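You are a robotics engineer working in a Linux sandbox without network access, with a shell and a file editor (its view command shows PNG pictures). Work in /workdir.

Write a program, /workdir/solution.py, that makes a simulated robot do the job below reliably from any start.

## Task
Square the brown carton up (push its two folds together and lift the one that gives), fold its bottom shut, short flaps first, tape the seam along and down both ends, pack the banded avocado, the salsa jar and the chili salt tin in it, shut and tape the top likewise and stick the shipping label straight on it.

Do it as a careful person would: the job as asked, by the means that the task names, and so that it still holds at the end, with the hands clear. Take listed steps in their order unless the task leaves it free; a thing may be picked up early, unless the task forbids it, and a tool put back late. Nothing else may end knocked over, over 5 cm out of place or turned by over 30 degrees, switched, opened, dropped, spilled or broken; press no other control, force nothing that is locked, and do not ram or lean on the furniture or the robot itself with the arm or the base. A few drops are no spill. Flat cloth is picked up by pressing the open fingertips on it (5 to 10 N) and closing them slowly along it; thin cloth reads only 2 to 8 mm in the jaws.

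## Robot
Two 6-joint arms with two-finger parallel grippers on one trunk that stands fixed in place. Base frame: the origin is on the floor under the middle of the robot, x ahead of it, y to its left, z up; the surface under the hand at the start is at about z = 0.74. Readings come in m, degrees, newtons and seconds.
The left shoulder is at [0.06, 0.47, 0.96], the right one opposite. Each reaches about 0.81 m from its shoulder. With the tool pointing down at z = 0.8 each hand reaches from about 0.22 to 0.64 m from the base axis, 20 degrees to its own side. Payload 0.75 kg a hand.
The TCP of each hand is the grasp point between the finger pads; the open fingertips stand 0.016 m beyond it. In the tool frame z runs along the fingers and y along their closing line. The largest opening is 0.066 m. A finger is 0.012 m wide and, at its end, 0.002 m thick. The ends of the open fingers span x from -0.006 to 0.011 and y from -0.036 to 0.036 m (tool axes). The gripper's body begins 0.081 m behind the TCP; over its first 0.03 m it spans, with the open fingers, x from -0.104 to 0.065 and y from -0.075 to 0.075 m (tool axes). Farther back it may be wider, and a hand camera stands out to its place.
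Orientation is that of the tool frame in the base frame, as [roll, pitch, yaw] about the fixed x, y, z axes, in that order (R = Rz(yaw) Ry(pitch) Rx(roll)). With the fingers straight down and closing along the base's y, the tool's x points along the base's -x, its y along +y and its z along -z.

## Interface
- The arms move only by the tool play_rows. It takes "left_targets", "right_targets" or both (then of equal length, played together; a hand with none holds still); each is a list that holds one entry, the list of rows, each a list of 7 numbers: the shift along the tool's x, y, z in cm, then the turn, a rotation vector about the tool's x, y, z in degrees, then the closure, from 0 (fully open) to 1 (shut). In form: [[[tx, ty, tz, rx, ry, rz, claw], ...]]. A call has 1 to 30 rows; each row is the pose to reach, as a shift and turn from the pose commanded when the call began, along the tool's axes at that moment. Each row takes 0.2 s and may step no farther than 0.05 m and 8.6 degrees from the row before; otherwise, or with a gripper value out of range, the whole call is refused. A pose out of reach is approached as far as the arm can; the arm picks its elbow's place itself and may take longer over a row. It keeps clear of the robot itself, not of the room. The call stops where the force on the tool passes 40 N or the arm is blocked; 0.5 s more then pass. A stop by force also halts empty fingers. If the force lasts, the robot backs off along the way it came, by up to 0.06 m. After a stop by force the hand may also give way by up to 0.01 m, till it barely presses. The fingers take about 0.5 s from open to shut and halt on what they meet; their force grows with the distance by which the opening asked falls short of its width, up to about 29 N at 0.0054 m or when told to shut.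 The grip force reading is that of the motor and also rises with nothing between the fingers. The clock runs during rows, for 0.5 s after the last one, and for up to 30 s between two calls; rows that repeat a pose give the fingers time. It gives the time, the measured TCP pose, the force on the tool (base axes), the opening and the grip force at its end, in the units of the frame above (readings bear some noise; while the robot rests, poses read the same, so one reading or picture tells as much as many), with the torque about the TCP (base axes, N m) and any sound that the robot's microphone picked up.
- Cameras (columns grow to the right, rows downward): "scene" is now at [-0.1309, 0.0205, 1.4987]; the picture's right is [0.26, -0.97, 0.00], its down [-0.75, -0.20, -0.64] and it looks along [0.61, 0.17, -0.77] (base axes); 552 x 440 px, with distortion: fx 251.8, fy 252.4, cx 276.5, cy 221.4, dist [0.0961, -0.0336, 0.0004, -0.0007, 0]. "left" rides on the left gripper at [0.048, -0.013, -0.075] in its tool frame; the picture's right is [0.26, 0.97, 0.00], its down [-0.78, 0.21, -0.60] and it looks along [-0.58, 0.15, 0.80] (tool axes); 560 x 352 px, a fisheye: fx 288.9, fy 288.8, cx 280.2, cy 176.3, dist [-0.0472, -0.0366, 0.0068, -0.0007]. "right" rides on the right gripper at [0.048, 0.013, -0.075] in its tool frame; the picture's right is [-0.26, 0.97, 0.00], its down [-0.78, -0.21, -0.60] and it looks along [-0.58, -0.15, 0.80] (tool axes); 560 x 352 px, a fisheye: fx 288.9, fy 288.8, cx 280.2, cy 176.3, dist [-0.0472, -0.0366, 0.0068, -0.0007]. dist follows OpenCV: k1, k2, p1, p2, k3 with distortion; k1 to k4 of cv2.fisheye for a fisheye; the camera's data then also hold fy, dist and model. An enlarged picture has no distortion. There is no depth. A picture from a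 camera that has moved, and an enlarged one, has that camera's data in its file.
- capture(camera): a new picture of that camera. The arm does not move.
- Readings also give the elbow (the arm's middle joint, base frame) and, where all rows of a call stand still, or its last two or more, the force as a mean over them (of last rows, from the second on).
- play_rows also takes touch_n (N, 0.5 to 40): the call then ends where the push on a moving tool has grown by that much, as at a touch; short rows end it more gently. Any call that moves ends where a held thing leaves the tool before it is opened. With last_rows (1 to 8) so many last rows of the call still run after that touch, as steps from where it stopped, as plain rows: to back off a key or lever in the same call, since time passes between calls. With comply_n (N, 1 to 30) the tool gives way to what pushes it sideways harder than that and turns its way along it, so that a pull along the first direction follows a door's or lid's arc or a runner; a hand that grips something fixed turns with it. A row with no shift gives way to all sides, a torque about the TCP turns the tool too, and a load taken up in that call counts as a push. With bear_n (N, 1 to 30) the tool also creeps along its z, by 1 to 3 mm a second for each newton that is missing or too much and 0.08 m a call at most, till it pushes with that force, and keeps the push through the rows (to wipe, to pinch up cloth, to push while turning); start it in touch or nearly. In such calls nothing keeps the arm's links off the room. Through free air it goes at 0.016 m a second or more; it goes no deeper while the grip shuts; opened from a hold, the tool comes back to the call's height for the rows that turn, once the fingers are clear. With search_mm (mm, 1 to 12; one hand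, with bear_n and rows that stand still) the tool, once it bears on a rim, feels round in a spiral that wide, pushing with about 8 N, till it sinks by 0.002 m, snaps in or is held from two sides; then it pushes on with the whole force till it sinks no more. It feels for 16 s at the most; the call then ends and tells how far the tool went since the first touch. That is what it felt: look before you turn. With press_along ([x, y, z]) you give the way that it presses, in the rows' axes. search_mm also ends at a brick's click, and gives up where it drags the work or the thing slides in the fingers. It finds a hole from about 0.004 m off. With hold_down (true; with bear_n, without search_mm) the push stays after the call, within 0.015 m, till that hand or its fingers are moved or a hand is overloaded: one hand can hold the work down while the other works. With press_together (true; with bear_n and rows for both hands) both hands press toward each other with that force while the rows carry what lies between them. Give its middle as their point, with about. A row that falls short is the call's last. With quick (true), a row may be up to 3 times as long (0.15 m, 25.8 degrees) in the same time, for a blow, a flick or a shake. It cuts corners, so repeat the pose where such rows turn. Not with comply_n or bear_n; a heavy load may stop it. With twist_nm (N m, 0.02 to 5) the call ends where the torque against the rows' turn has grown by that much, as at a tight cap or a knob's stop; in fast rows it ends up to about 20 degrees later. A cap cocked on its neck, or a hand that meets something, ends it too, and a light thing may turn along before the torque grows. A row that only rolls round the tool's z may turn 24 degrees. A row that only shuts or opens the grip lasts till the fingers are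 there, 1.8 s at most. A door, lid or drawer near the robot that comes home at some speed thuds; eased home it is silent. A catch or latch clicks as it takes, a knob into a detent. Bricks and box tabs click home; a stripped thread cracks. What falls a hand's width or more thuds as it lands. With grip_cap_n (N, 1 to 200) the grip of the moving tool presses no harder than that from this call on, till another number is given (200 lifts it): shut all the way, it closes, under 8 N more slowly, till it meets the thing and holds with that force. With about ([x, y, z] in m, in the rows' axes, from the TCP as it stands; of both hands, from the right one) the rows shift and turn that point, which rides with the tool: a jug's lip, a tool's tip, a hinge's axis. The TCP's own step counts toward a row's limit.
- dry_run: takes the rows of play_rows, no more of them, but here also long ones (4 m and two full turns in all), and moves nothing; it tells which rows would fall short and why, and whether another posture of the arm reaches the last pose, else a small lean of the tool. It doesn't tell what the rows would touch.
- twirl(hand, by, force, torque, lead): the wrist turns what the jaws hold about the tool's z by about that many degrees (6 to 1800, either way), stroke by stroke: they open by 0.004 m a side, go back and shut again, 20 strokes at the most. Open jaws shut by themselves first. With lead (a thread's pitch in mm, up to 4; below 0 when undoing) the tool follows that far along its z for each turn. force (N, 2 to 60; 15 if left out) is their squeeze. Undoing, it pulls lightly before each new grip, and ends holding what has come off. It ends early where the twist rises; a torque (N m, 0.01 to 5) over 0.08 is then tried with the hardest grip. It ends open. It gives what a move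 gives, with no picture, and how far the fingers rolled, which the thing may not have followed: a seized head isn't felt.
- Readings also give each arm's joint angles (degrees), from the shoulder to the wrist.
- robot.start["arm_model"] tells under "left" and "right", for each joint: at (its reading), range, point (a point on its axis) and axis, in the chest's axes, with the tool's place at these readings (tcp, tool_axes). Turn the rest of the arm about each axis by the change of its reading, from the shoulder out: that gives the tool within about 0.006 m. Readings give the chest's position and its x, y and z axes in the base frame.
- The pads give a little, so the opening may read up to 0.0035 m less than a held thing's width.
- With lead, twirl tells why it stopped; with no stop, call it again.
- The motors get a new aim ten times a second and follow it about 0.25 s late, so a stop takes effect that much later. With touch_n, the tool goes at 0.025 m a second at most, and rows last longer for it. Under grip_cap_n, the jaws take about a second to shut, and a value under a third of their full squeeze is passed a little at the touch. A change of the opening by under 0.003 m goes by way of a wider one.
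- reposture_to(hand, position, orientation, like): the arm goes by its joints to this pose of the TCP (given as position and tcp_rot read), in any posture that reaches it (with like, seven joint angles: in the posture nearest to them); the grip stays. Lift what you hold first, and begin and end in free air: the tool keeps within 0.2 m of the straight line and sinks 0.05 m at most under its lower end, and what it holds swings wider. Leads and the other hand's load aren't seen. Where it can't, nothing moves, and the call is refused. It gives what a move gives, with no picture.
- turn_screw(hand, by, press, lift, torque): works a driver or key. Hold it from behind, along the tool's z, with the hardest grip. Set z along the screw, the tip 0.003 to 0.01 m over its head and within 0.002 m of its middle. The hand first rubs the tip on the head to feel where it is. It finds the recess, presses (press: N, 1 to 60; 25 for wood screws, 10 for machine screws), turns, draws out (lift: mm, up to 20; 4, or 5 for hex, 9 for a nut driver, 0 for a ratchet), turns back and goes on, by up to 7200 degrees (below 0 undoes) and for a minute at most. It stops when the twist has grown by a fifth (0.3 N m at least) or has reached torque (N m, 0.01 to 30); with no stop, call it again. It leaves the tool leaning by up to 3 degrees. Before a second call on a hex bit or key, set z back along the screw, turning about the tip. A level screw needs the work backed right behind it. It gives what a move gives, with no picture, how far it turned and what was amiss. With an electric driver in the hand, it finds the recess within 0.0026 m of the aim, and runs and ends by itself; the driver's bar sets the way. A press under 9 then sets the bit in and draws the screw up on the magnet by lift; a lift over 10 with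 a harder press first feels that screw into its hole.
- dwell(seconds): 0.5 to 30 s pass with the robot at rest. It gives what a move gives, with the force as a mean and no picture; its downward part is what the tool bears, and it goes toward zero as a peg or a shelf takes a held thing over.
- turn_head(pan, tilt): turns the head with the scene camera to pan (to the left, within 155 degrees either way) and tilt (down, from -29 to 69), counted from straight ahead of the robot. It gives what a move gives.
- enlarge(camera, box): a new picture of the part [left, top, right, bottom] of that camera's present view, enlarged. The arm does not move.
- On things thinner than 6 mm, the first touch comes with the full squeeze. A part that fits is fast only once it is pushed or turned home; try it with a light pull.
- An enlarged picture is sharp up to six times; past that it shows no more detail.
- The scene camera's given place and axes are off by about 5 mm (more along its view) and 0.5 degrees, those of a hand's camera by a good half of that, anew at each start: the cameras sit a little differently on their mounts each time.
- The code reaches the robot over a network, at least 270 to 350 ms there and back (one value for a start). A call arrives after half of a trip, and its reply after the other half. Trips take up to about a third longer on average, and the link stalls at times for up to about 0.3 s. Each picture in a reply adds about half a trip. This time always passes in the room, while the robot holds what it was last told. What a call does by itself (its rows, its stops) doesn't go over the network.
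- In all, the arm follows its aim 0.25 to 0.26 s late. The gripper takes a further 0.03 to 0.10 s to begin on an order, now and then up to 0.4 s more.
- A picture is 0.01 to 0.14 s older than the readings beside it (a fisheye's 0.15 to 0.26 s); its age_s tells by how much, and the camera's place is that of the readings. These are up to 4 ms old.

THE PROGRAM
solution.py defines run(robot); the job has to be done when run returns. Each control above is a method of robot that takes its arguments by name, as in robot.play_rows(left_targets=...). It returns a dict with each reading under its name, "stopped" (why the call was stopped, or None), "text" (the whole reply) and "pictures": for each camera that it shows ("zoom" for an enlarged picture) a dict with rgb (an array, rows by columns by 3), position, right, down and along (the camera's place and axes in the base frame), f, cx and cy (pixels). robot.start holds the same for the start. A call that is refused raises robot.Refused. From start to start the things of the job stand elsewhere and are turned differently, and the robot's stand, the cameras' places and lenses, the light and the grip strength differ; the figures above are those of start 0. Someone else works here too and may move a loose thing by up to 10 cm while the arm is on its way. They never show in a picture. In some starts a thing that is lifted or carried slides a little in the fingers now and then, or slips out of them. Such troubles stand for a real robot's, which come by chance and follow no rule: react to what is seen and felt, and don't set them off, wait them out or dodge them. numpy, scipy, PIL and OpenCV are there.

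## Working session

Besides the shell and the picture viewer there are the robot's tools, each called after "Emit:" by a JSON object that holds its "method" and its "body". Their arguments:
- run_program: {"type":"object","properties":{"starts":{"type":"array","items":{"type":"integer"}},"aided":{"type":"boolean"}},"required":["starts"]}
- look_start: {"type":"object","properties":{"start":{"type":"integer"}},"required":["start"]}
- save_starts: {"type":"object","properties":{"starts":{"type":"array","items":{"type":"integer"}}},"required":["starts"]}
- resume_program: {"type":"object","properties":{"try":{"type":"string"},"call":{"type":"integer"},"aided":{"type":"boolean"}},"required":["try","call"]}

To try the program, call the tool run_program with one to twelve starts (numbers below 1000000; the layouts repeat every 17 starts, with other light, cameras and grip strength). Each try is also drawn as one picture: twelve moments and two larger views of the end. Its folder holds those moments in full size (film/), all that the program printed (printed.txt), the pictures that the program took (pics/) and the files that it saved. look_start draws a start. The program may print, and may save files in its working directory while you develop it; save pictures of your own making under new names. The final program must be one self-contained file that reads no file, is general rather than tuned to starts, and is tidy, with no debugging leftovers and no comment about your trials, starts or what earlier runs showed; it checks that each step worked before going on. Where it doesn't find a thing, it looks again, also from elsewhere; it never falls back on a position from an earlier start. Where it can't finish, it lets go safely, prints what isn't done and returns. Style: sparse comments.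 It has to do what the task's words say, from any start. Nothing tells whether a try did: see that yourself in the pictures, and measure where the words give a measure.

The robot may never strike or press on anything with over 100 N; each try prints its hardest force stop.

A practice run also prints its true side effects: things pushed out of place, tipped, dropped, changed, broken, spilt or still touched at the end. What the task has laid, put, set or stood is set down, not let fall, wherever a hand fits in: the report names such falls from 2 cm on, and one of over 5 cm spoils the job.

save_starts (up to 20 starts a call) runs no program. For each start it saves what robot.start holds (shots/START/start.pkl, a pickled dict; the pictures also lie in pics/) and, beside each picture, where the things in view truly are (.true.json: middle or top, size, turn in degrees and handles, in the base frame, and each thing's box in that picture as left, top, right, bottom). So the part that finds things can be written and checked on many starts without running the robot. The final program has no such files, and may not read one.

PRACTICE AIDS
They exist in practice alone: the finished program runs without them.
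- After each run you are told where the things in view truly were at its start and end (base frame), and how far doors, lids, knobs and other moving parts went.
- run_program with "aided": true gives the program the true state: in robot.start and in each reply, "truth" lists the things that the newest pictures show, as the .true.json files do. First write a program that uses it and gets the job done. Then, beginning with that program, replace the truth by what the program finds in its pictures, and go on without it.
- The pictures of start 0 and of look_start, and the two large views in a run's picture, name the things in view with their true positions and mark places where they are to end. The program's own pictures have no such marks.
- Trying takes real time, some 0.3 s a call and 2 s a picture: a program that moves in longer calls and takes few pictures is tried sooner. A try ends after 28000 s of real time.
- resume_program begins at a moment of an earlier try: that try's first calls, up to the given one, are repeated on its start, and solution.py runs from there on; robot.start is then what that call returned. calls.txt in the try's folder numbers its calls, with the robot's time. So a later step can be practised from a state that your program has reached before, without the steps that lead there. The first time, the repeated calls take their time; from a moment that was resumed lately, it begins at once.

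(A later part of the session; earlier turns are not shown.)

```bash
cd /workdir; ls; wc -l src/*; cat mk.sh; cat dev/t.py
```

```text
__pycache__
dev
dry.py
dryall.sh
last.sh
lg.sh
mk.sh
pics
runs
shots
show.sh
solution.py
src
start0
sumup.sh
tmp
   509 src/10_core.py
    59 src/20_camera.py
   101 src/30_calib.py
   117 src/40_sight.py
   140 src/45_carton.py
   135 src/50_scene.py
   237 src/55_square.py
   148 src/60_flaps.py
   214 src/65_tape.py
   121 src/70_flip.py
   164 src/75_goods.py
    91 src/80_label.py
    42 src/90_job.py
    78 src/dev.py
  2156 total
#!/bin/bash
cd /workdir; cat src/[0-9]*.py src/dev.py dev/aid.py > tmp/sol.py; cat tmp/sol.py ${1:-dev/t.py} > solution.py; python3 -m py_compile solution.py && python3 -m pyflakes solution.py 2>/dev/null | grep -v redefinition | head
def run(robot): job(robot)
```

```bash
cd /workdir; cat src/10_core.py
```

```text
import copy
from collections import namedtuple
from itertools import accumulate

import cv2
import numpy as np
from scipy.optimize import least_squares
from scipy.spatial.transform import Rotation

X, Y, Z = np.eye(3)
HANDS = ('left', 'right')
TABLE, CEILING = 0.74, 0.84
TIP = np.array([0.0038, 0, 0.0163])
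JAWS = 0.066


class Failed(Exception):
    pass


class Slipped(Failed):
    def __init__(self, hand, place):
        super().__init__(f'what the {hand} hand carried slipped out')
        self.hand, self.place = hand, place


# ---------------------------------------------------------------- geometry

def vec(*v):
    return np.array(v, float)


def norm(v):
    return float(np.linalg.norm(v))


def unit(v):
    return np.asarray(v, float) / norm(v)


def turn(rotvec):
    return Rotation.from_rotvec(rotvec, degrees=True).as_matrix()


def rotvec(R):
    return Rotation.from_matrix(R).as_rotvec(degrees=True)


def rz(angle):
    return turn(Z * angle)


def cos(angle):
    return np.cos(np.radians(angle))


def sin(angle):
    return np.sin(np.radians(angle))


def heading(v):
    return float(np.degrees(np.arctan2(v[1], v[0])))


def wrap(angle, period=360):
    return (angle + period / 2) % period - period / 2


def soft(error, scale):
    """Residuals that count less and less beyond scale."""
    return error / (1 + (error / scale) ** 2) ** 0.25


def tool(azimuth, tilt, roll=0):
    """Fingers lean by tilt from straight down toward azimuth; at roll 0 they close level."""
    return rz(azimuth) @ turn(-Y * tilt) @ np.diag([-1., 1, -1]) @ rz(roll)


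def at_tip(point, R, gap=None, push=None):
    return np.asarray(point, float) - R @ TIP, R, gap, push


# ---------------------------------------------------------------- arms

SHOULDER = {'left': vec(0.06, 0.47, 0.96), 'right': vec(0.06, -0.47, 0.96)}
SENSE = {'left': vec(-1, 1, 1, -1, 1, -1), 'right': np.ones(6)}
LOW, HIGH = vec(-175, -104, 2, -175, -105, -175), vec(175, 70, 178, 175, 126, 175)
STIFFNESS, FRICTION = vec(75, 260, 260, 55, 110, 20), vec(0.05, 0.7, 0.5, 0.2, 0.2, 0.15)
UPPER_ARM, FOREARM, HAND = vec(0.05955, 0, 0.3), 0.3, 0.1996
FLANGE = turn(Y * 90)
ASIDE, PARKED = vec(0, -30, 115), vec(0, -30, 115, 0, 85, 0)


def forward(hand, q):
    """TCP, tool axes and Jacobian at the joint angles q."""
    q = q * SENSE[hand]
    waist = rz(q[0])
    fore = waist @ turn(Y * (q[1] + q[2] - 90))
    rolled = fore @ turn(X * q[3])
    bent = rolled @ turn(Y * q[4])
    base = SHOULDER[hand]
    elbow = base + waist @ turn(Y * q[1]) @ UPPER_ARM
    wrist = elbow + fore[:, 0] * FOREARM
    p = wrist + bent[:, 0] * HAND
    axes = np.array([Z, waist[:, 1], waist[:, 1], fore[:, 0], rolled[:, 1], bent[:, 0]])
    arms = p - np.array([base, base, elbow, wrist, wrist, wrist])
    return p, bent @ turn(X * q[5]) @ FLANGE, np.c_[np.cross(axes, arms), axes].T * SENSE[hand]


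def inverse(hand, p, R, near=None):
    """Joint angles for a pose (the wrist posture nearest to near), or None beyond reach."""
    d = p - R[:, 2] * HAND - SHOULDER[hand]
    upper, span = norm(UPPER_ARM), norm(d)
    if not 0.05 < span < upper + FOREARM:
        return None
    crank = np.degrees(np.arctan2(UPPER_ARM[0], UPPER_ARM[2]))
    inner = np.degrees(np.arccos((upper ** 2 + FOREARM ** 2 - span ** 2) / (2 * upper * FOREARM)))
    lift = np.degrees(np.arctan2(np.hypot(d[0], d[1]), d[2])
                      - np.arccos((upper ** 2 + span ** 2 - FOREARM ** 2) / (2 * upper * span)))
    arm = [heading(d), lift - crank, 180 - inner + crank]
    M = (rz(arm[0]) @ turn(Y * (arm[1] + arm[2] - 90))).T @ R @ FLANGE.T
    a, b, c = np.degrees([np.arctan2(M[1, 0], -M[2, 0]), np.arccos(np.clip(M[0, 0], -1, 1)),
                          np.arctan2(M[0, 1], M[0, 2])])
    q = vec(*arm, a, b, c) * SENSE[hand]
    return q if near is None else min(q, flipped(q), key=lambda q: np.abs(q - near).sum())


def flipped(q):
    return vec(*q[:3], wrap(q[3] + 180), -q[4], wrap(q[5] + 180))


def in_range(q, margin=0):
    return q is not None and (q > LOW + margin).all() and (q < HIGH - margin).all()


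def between(a, b, t):
    return a[0] + t * (b[0] - a[0]), a[1] @ turn(t * rotvec(a[1].T @ b[1]))


def joint_way(hand, a, b):
    """Poses on the straight way between the joint angles a and b."""
    fine = [forward(hand, a + t * (b - a))[:2] for t in np.linspace(0, 1, 21)]
    rows = max(max(norm(q - p) / 0.034, norm(rotvec(R.T @ S)) / 6.5) for (p, R), (q, S) in zip(fine, fine[1:]))
    return [forward(hand, a + t * (b - a))[:2] for t in np.linspace(0, 1, int(20 * rows) + 2)[1:]]


def posture(hand, way, now=None):
    """The first joint angles with which the arm follows way best, and its least margin (degrees) on it."""
    poses = way[:1]
    for a, b in zip(way, way[1:]):
        n = int(max(norm(b[0] - a[0]) / 0.04, norm(rotvec(a[1].T @ b[1])) / 10)) + 1
        poses += [between(a, b, k / n) for k in range(1, n + 1)]
    plain = [inverse(hand, *pose[:2]) for pose in poses]
    if any(q is None for q in plain):
        return None, -180
    options = []
    for first in (plain[0], flipped(plain[0])):
        qs = [first]
        for q in plain[1:]:
            qs.append(min(q, flipped(q), key=lambda q: np.abs(q - qs[-1]).sum()))
        qs = np.array(qs)
        jump = np.abs(np.diff(qs, axis=0)).max(initial=0)
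        options.append((first, min((qs - LOW).min(), (HIGH - qs).min(), qs[:, 2].min() - 12, 60 - jump)))
    return max(options, key=lambda o: o[1] if now is None else min(o[1], 15) - np.abs(o[0] - now).max() / 100)


def lattice(*spans):
    """Points (m) that fill a box given by its three spans in mm."""
    ticks = [np.linspace(a, b, int(np.ceil(abs(b - a) / 16)) + 1) for a, b in spans]
    return np.stack(np.meshgrid(*ticks), -1).reshape(-1, 3) / 1000


HAND_BODY = np.vstack([lattice((-18, 18), (-76, 76), (-70, -100)), lattice((45, 65), (-23, 23), (-65, -85)),
                       lattice((-80, -55), (-21, 21), (-86, -86)), lattice((-110, -80), (-21, 21), (-92, -138)),
                       lattice((-35, 35), (-35, 35), (-110, -190))])
FINGER = np.vstack([lattice(xs, ys, (z, z)) for xs, ys, z in (
    ((-1.5, 9.1), (0.7, 0.7), 16.3), ((-6.5, 11.4), (2, 7.5), 2), ((-11.6, 13.6), (3, 14), -12),
    ((-19, 20), (4, 18), -30), ((-26, 26), (5, 22), -48))])


def hand_points(p, R, gap=None):
    finger = FINGER + Y * (JAWS if gap is None else gap) / 2
    return p + np.vstack([HAND_BODY, finger, finger * vec(1, -1, 1)]) @ R.T


def stretch(hand, p, R):
    return norm(p - R[:, 2] * HAND - SHOULDER[hand])


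def within_reach(hand, p, R, most=0.585):
    while stretch(hand, p, R) > most:
        p = p + unit((SHOULDER[hand] - p + R[:, 2] * HAND) * vec(1, 1, 0)) * 0.005
    return p, R


def box_distance(excess):
    return np.linalg.norm(np.maximum(excess, 0), axis=-1) + np.minimum(excess.max(-1), 0)


class Block:
    """A box whose upright edges may be rounded."""

    def __init__(self, centre, axes, size, rounding=0):
        self.centre, self.axes, self.half, self.rounding = centre, axes, np.asarray(size) / 2, rounding
        self.top = centre[2] + np.abs(axes[2]) @ self.half

    def distance(self, points):
        d = np.abs((points - self.centre) @ self.axes) - self.half
        return box_distance(np.stack([box_distance(d[..., :2] + self.rounding) - self.rounding, d[..., 2]], -1))


TABLE_TOP = Block(vec(0.5, 0, TABLE - 0.1), np.eye(3), (1, 2, 0.2))
TRUNK = Block(vec(-0.15, 0, 1), np.eye(3), (0.4, 0.4, 2))


def sag_torque(hand, q):
    """Joint torques of that part of the arm's weight which its motors leave uncompensated."""
    p, R, J = forward(hand, q)
    waist, wrist = rz(q[0] * SENSE[hand][0]), p - R[:, 2] * HAND
    elbow = SHOULDER[hand] + waist @ turn(Y * q[1]) @ UPPER_ARM
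    pivots = np.array([SHOULDER[hand]] * 2 + [elbow] + [wrist] * 3)
    masses = ((0.46, 0.6 * elbow + 0.4 * SHOULDER[hand], 2), (0.42, 0.62 * wrist + 0.38 * elbow, 3),
              (0.48, wrist + R[:, 2] * 0.11, 6))
    return sum(9.81 * m * (np.cross(c - pivots, Z) * J[3:].T).sum(1) * (np.arange(6) < n) for m, c, n in masses)


class Arm:
    """Where an arm is wanted (goal, jaws, push) and what its soft joints have to be told for that."""

    def __init__(self, hand):
        self.hand, self.offset, self.drag, self.trim = hand, np.zeros(6), np.zeros(6), np.zeros(6)
        self.push, self.goal, self.command, self.jaws, self.q, self.aim = np.zeros(3), None, None, None, None, None
        self.unload()

    def unload(self):
        self.load, self.lever, self.held, self.put_back = (0, np.zeros(3)), TIP, np.zeros((0, 3)), None

    def told(self, q, push):
        p, R, J = forward(self.hand, q)
        weight = Z * 9.81 * self.load[0]
        wrench = np.r_[push + weight, np.cross(R @ self.lever, push) + np.cross(R @ self.load[1], weight)]
        aim = q + np.degrees((J.T @ wrench + sag_torque(self.hand, q)) / STIFFNESS) + self.trim
        if self.aim is not None:
            self.drag = np.clip(self.drag + 12 * (aim - self.aim), -FRICTION, FRICTION)
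        self.q, self.aim = q, aim
        return np.clip(aim + self.drag - self.offset, LOW + 1, HIGH - 1)


class Rig:
    """The two arms in true coordinates."""

    def __init__(self, robot):
        self.robot, self.reply, self.sounds = robot, robot.start, []
        self.tallest, self.side = TABLE_TOP, -0.68
        self.arms = {h: Arm(h) for h in HANDS}
        self.adopt(*HANDS)
        for h, arm in self.arms.items():
            arm.jaws = self.gap(h)

    def call(self, name, **args):
        reply = getattr(self.robot, name)(**args)
        if 'left_position' in reply:
            self.reply = reply
        self.sounds += (reply.get('heard') or '').split(', ')
        return reply

    def reading(self, hand):
        R = Rotation.from_euler('xyz', self.reply[hand + '_tcp_rot'], degrees=True).as_matrix()
        return np.array(self.reply[hand + '_position']), R

    def joints(self, hand):
        coarse = np.delete(np.array(self.reply[hand + '_joint angles'], float), 2)
        p, R, J = forward(hand, coarse)
        seen_p, seen_R = self.reading(hand)
        error = np.r_[seen_p - p, np.radians(rotvec(seen_R @ R.T)) * 0.05]
        J = J * vec(1, 1, 1, 0.05, 0.05, 0.05)[:, None]
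        return coarse + np.degrees(np.linalg.solve(J.T @ J + 1e-2 * np.eye(6), J.T @ error))

    def pose(self, hand):
        return forward(hand, self.joints(hand) + self.arms[hand].offset)[:2]

    def tip(self, hand):
        p, R = self.pose(hand)
        return p + R @ TIP

    def goal(self, hand):
        return self.arms[hand].goal

    def force(self, hand):
        return np.array(self.reply[hand + '_contact_force'])

    def gap(self, hand):
        return self.reply[hand + '_finger_gap']

    def holds(self, hand, width, tolerance=0.009):
        return abs(self.gap(hand) - width) < tolerance

    def adopt(self, *hands):
        """After a stop the robot holds the measured poses as its commands."""
        for hand, arm in ((h, self.arms[h]) for h in hands):
            arm.command, arm.goal, arm.push = self.reading(hand), self.pose(hand), np.zeros(3)
            arm.q, arm.aim, arm.drag = self.joints(hand) + arm.offset, None, np.zeros(6)

    def halt(self, hand):
        """Makes the measured pose the command, where the robot has not done so itself."""
        self.adopt(hand)
        self.call('reposture_to', hand=hand, position=self.reply[hand + '_position'],
                  orientation=self.reply[hand + '_tcp_rot'], like=self.reply[hand + '_joint angles'])

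    def reposture(self, hand, p, R, like=None):
        arm, q = self.arms[hand], inverse(hand, p, R, like)
        if not in_range(q):
            raise Failed(f'the {hand} hand cannot reach {np.round(p, 2)}')
        before, arm.trim, arm.push = (arm.command, arm.goal, arm.q), np.zeros(6), np.zeros(3)
        q = arm.told(q, arm.push)
        arm.command, arm.goal = forward(hand, q)[:2], (np.array(p, float), R)
        angles = Rotation.from_matrix(arm.command[1]).as_euler('xyz', degrees=True)
        try:
            trouble = self.call('reposture_to', hand=hand, position=arm.command[0].tolist(), orientation=angles.tolist(),
                                like=np.insert(q, 2, 0).tolist())['stopped']
        except self.robot.Refused as refusal:
            arm.command, arm.goal, arm.q = before
            raise Failed(f'the {hand} arm found no way ({refusal})')
        if trouble:
            self.adopt(*HANDS)
        self.check_loads()
        if trouble:
            raise Failed(f'the {hand} arm was stopped on its way')

    def check_loads(self):
        for hand, arm in self.arms.items():
            if arm.load[0] and (self.gap(hand) < 0.01 or 'left the tool' in (self.reply['stopped'] or '')):
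                p, R = self.pose(hand)
                place = p + R @ arm.load[1]
                arm.unload()
                raise Slipped(hand, place)

    def body(self, hand, way):
        """Points of the hand and of what it holds, in all the poses of way."""
        return np.vstack([np.vstack([hand_points(*pose[:3]), pose[0] + self.arms[hand].held @ pose[1].T]) for pose in way])

    def raised(self, hand, p, R):
        """The pose lifted over everything on the table; far from the carton less, if that is hard on the wrist."""
        points = self.body(hand, [(p, R)])
        high, low = (within_reach(hand, p + Z * max(0, top - points[:, 2].min()), R, 0.596)
                     for top in (max(CEILING + 0.015, self.tallest.top + 0.027), CEILING + 0.015))
        points[:, 2] = self.tallest.centre[2]
        return low if self.tallest.distance(points).min() > 0.05 and posture(hand, [high, (p, R)])[1] < 0 else high

    def room(self, hand, way):
        """How far the hand stays above the things on the table, and off the wall, the carton and the trunk."""
        points = self.body(hand, way)
        return vec(points[:, 2].min() - CEILING, points[:, 1].min() - self.side,
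                   self.tallest.distance(points).min() - 0.02, TRUNK.distance(points).min())

    def route(self, hand, q):
        """Stops on the way to the joint angles q that leave the hand room; the wrist flips aside."""
        now, best = self.arms[hand].q, (-1, None)
        least = np.minimum(0, self.room(hand, [forward(hand, end)[:2] for end in (now, q)]) - 0.002)
        leaves, arrivals = ([[]] + [[end + by] for by in (vec(40, 0, 0, 0, 0, 0), vec(0, -25, 0, 0, 0, 0))] for end in (now, q))
        asides = [[]] * int(now[4] * q[4] > 0) \
            + [[np.r_[ASIDE + X * waist, wrist] for wrist in (now[3:], q[3:])] for waist in (0, 20, 40)]
        for stops in sorted((leave + aside + arrive + [q] for aside in asides for leave in leaves for arrive in arrivals),
                            key=len):
            room = min(self.room(hand, [pose for a, b in zip([now] + stops, stops) for pose in joint_way(hand, a, b)]) - least)
            if room > best[0] + 0.003:
                best = room, stops
            if room > 0:
                break
        return best[1]

    def swing(self, hand, q):
        arm, stops = self.arms[hand], self.route(hand, q)
        arm.trim = np.zeros(6)
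        for stop in stops:
            if arm.q[4] * stop[4] < 0:
                straight = arm.q + (stop - arm.q) * arm.q[4] / (arm.q[4] - stop[4])
                before, after = (np.r_[straight[:4], 15 * np.sign(a[4]), straight[5]] for a in (arm.q, stop))
                self.follow(hand, before)
                self.reposture(hand, *forward(hand, after)[:2], after)
            self.follow(hand, stop)

    def follow(self, hand, q):
        arm = self.arms[hand]
        self.play({hand: [(*pose, arm.jaws, np.zeros(3)) for pose in joint_way(hand, arm.q, q)]})
        if np.abs(self.joints(hand) + arm.offset - q).max() > 6 or norm(self.lag(hand)) > 0.014:
            self.reposture(hand, *forward(hand, q)[:2], q)

    def rise(self, hand):
        p, R = self.raised(hand, *self.goal(hand))
        if norm(p - self.goal(hand)[0]) > 0.001 or self.arms[hand].push.any():
            self.move(**{hand: (p, R)})

    def enter(self, hand, way):
        """Goes over everything to the first pose of way, in the posture that suits the rest of it."""
        q, margin = posture(hand, [self.raised(hand, *way[0][:2])] + way, self.arms[hand].q)
        if margin < 0:
            raise Failed(f'the {hand} hand cannot work at {np.round(way[0][0], 2)}')
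        self.rise(hand)
        self.swing(hand, q)
        self.move(**{hand: way[0]})

    def park(self, *hands):
        for hand in hands:
            if np.abs(self.arms[hand].q - PARKED).max() > 1:
                self.rise(hand)
                self.swing(hand, PARKED)

    def commands(self, rows):
        """What the arms are told for rows, split up where a step would be too long."""
        told = {h: [] for h in rows}
        for row in zip(*rows.values()):
            before = {h: self.arms[h].command for h in rows}
            for h, (p, R, jaws, push) in zip(rows, row):
                arm = self.arms[h]
                arm.goal, arm.jaws, arm.push = (p, R), jaws, push
                arm.command = forward(h, arm.told(inverse(h, *within_reach(h, p, R, 0.603), arm.q), push))[:2]
            n = 1 + int(max(max(norm(self.arms[h].command[0] - p) / 0.048, norm(rotvec(R.T @ self.arms[h].command[1])) / 8.3)
                            for h, (p, R) in before.items()))
            for h, arm in ((h, self.arms[h]) for h in rows):
                told[h] += [(*between(before[h], arm.command, k / n), arm.jaws) for k in range(1, n + 1)]
        return told

    def play(self, rows, **options):
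        """Plays rows of (TCP, axes, jaw gap, push) per hand; tells whether all of them ran."""
        for h in rows:
            for p, R, *_ in rows[h]:
                if stretch(h, p, R) > 0.62:
                    raise Failed(f'the {h} hand cannot reach {np.round(p, 2)}')
        start = {h: self.arms[h].command for h in rows}
        ran = self.send(start, self.commands(rows), options)
        self.check_loads()
        return ran

    def send(self, start, told, options):
        for first in range(0, len(next(iter(told.values()))), 30):
            args = {}
            for h in told:
                p0, R0 = told[h][first - 1][:2] if first else start[h]
                args[h + '_targets'] = [[[*(R0.T @ (p - p0) * 100).tolist(), *rotvec(R0.T @ R).tolist(),
                                          float(np.clip(1 - jaws / JAWS, 0, 1))]
                                         for p, R, jaws in told[h][first:first + 30]]]
            reply = self.call('play_rows', **args, **options)
            if reply['stopped'] or 'now the measured' in reply['text']:
                self.adopt(*(HANDS if reply['stopped'] else told))
                return False
            if 'out of reach' in reply['text']:
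                for h in told:
                    self.halt(h)
                return False
        return True

    def move(self, step=0.025, swing=6, rows=1, **args):
        """Straight moves through waypoints (TCP, axes, gap, push) per hand; None keeps the first three."""
        ways = {h: args.pop(h) for h in HANDS if h in args}
        ways = {h: w if isinstance(w, list) else [w] for h, w in ways.items()}
        now = {h: (*self.goal(h), self.arms[h].jaws, self.arms[h].push) for h in ways}
        path = {h: [] for h in ways}
        for k in range(max(map(len, ways.values()))):
            then, n = {}, rows
            for h, way in ways.items():
                given = (*(way[k] if k < len(way) else ()), None, None, None, None)
                then[h] = [old if new is None else new for old, new in zip((*now[h][:3], np.zeros(3)), given)]
                n = max(n, np.ceil(norm(then[h][0] - now[h][0]) / step), np.ceil(norm(then[h][3] - now[h][3]) / 5),
                        np.ceil(norm(rotvec(now[h][1].T @ then[h][1])) / swing))
            for h in ways:
                (p0, R0, g0, f0), (p1, R1, g1, f1) = now[h], then[h]
                for t in np.arange(1, n + 1) / n:
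                    path[h].append((p0 + t * (p1 - p0), R0 @ turn(t * rotvec(R0.T @ R1)),
                                    g0 + t * (g1 - g0), f0 + t * (f1 - f0)))
            now = then
        return self.play(path, **args)

    def shift(self, hand, by, push=None, **options):
        return self.move(**{hand: (self.goal(hand)[0] + by, None, None, push)}, **options)

    def settle(self, *hands, tolerance=0.0015):
        """Trims the commands until hands that are in free air stand at their goals."""
        for _ in range(3):
            off = [h for h in hands if norm(self.goal(h)[0] - self.pose(h)[0]) > tolerance]
            for h in off:
                arm = self.arms[h]
                arm.trim += 0.8 * (arm.q - self.joints(h) - arm.offset)
            if not off or not self.move(**{h: () for h in off}):
                break

    def lag(self, hand):
        return self.goal(hand)[0] - self.pose(hand)[0]

    def feel(self, hand, way, force, most, step=0.004):
        """Steps along way until the hand gets no farther, then rests there with that force."""
        push, forces = self.arms[hand].push, []
        for k in range(int(most / step)):
            before = self.pose(hand)[0]
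            free = self.shift(hand, way * step, push, step=0.004)
            forces.append(-self.force(hand) @ way)
            if not free or k and ((self.pose(hand)[0] - before) @ way < step / 4 or forces[-1] > max(forces[0], 4) + 13):
                self.shift(hand, -way * (self.lag(hand) @ way), push + way * force)
                return True
        return False

    def pinch(self, hand):
        self.move(**{hand: (None, None, 0)}, rows=5)
        self.move(**{hand: ()}, rows=2)
        return self.gap(hand)

    def release(self, hand, gap=JAWS):
        self.arms[hand].unload()
        self.move(**{hand: (None, None, gap)}, rows=4)
```

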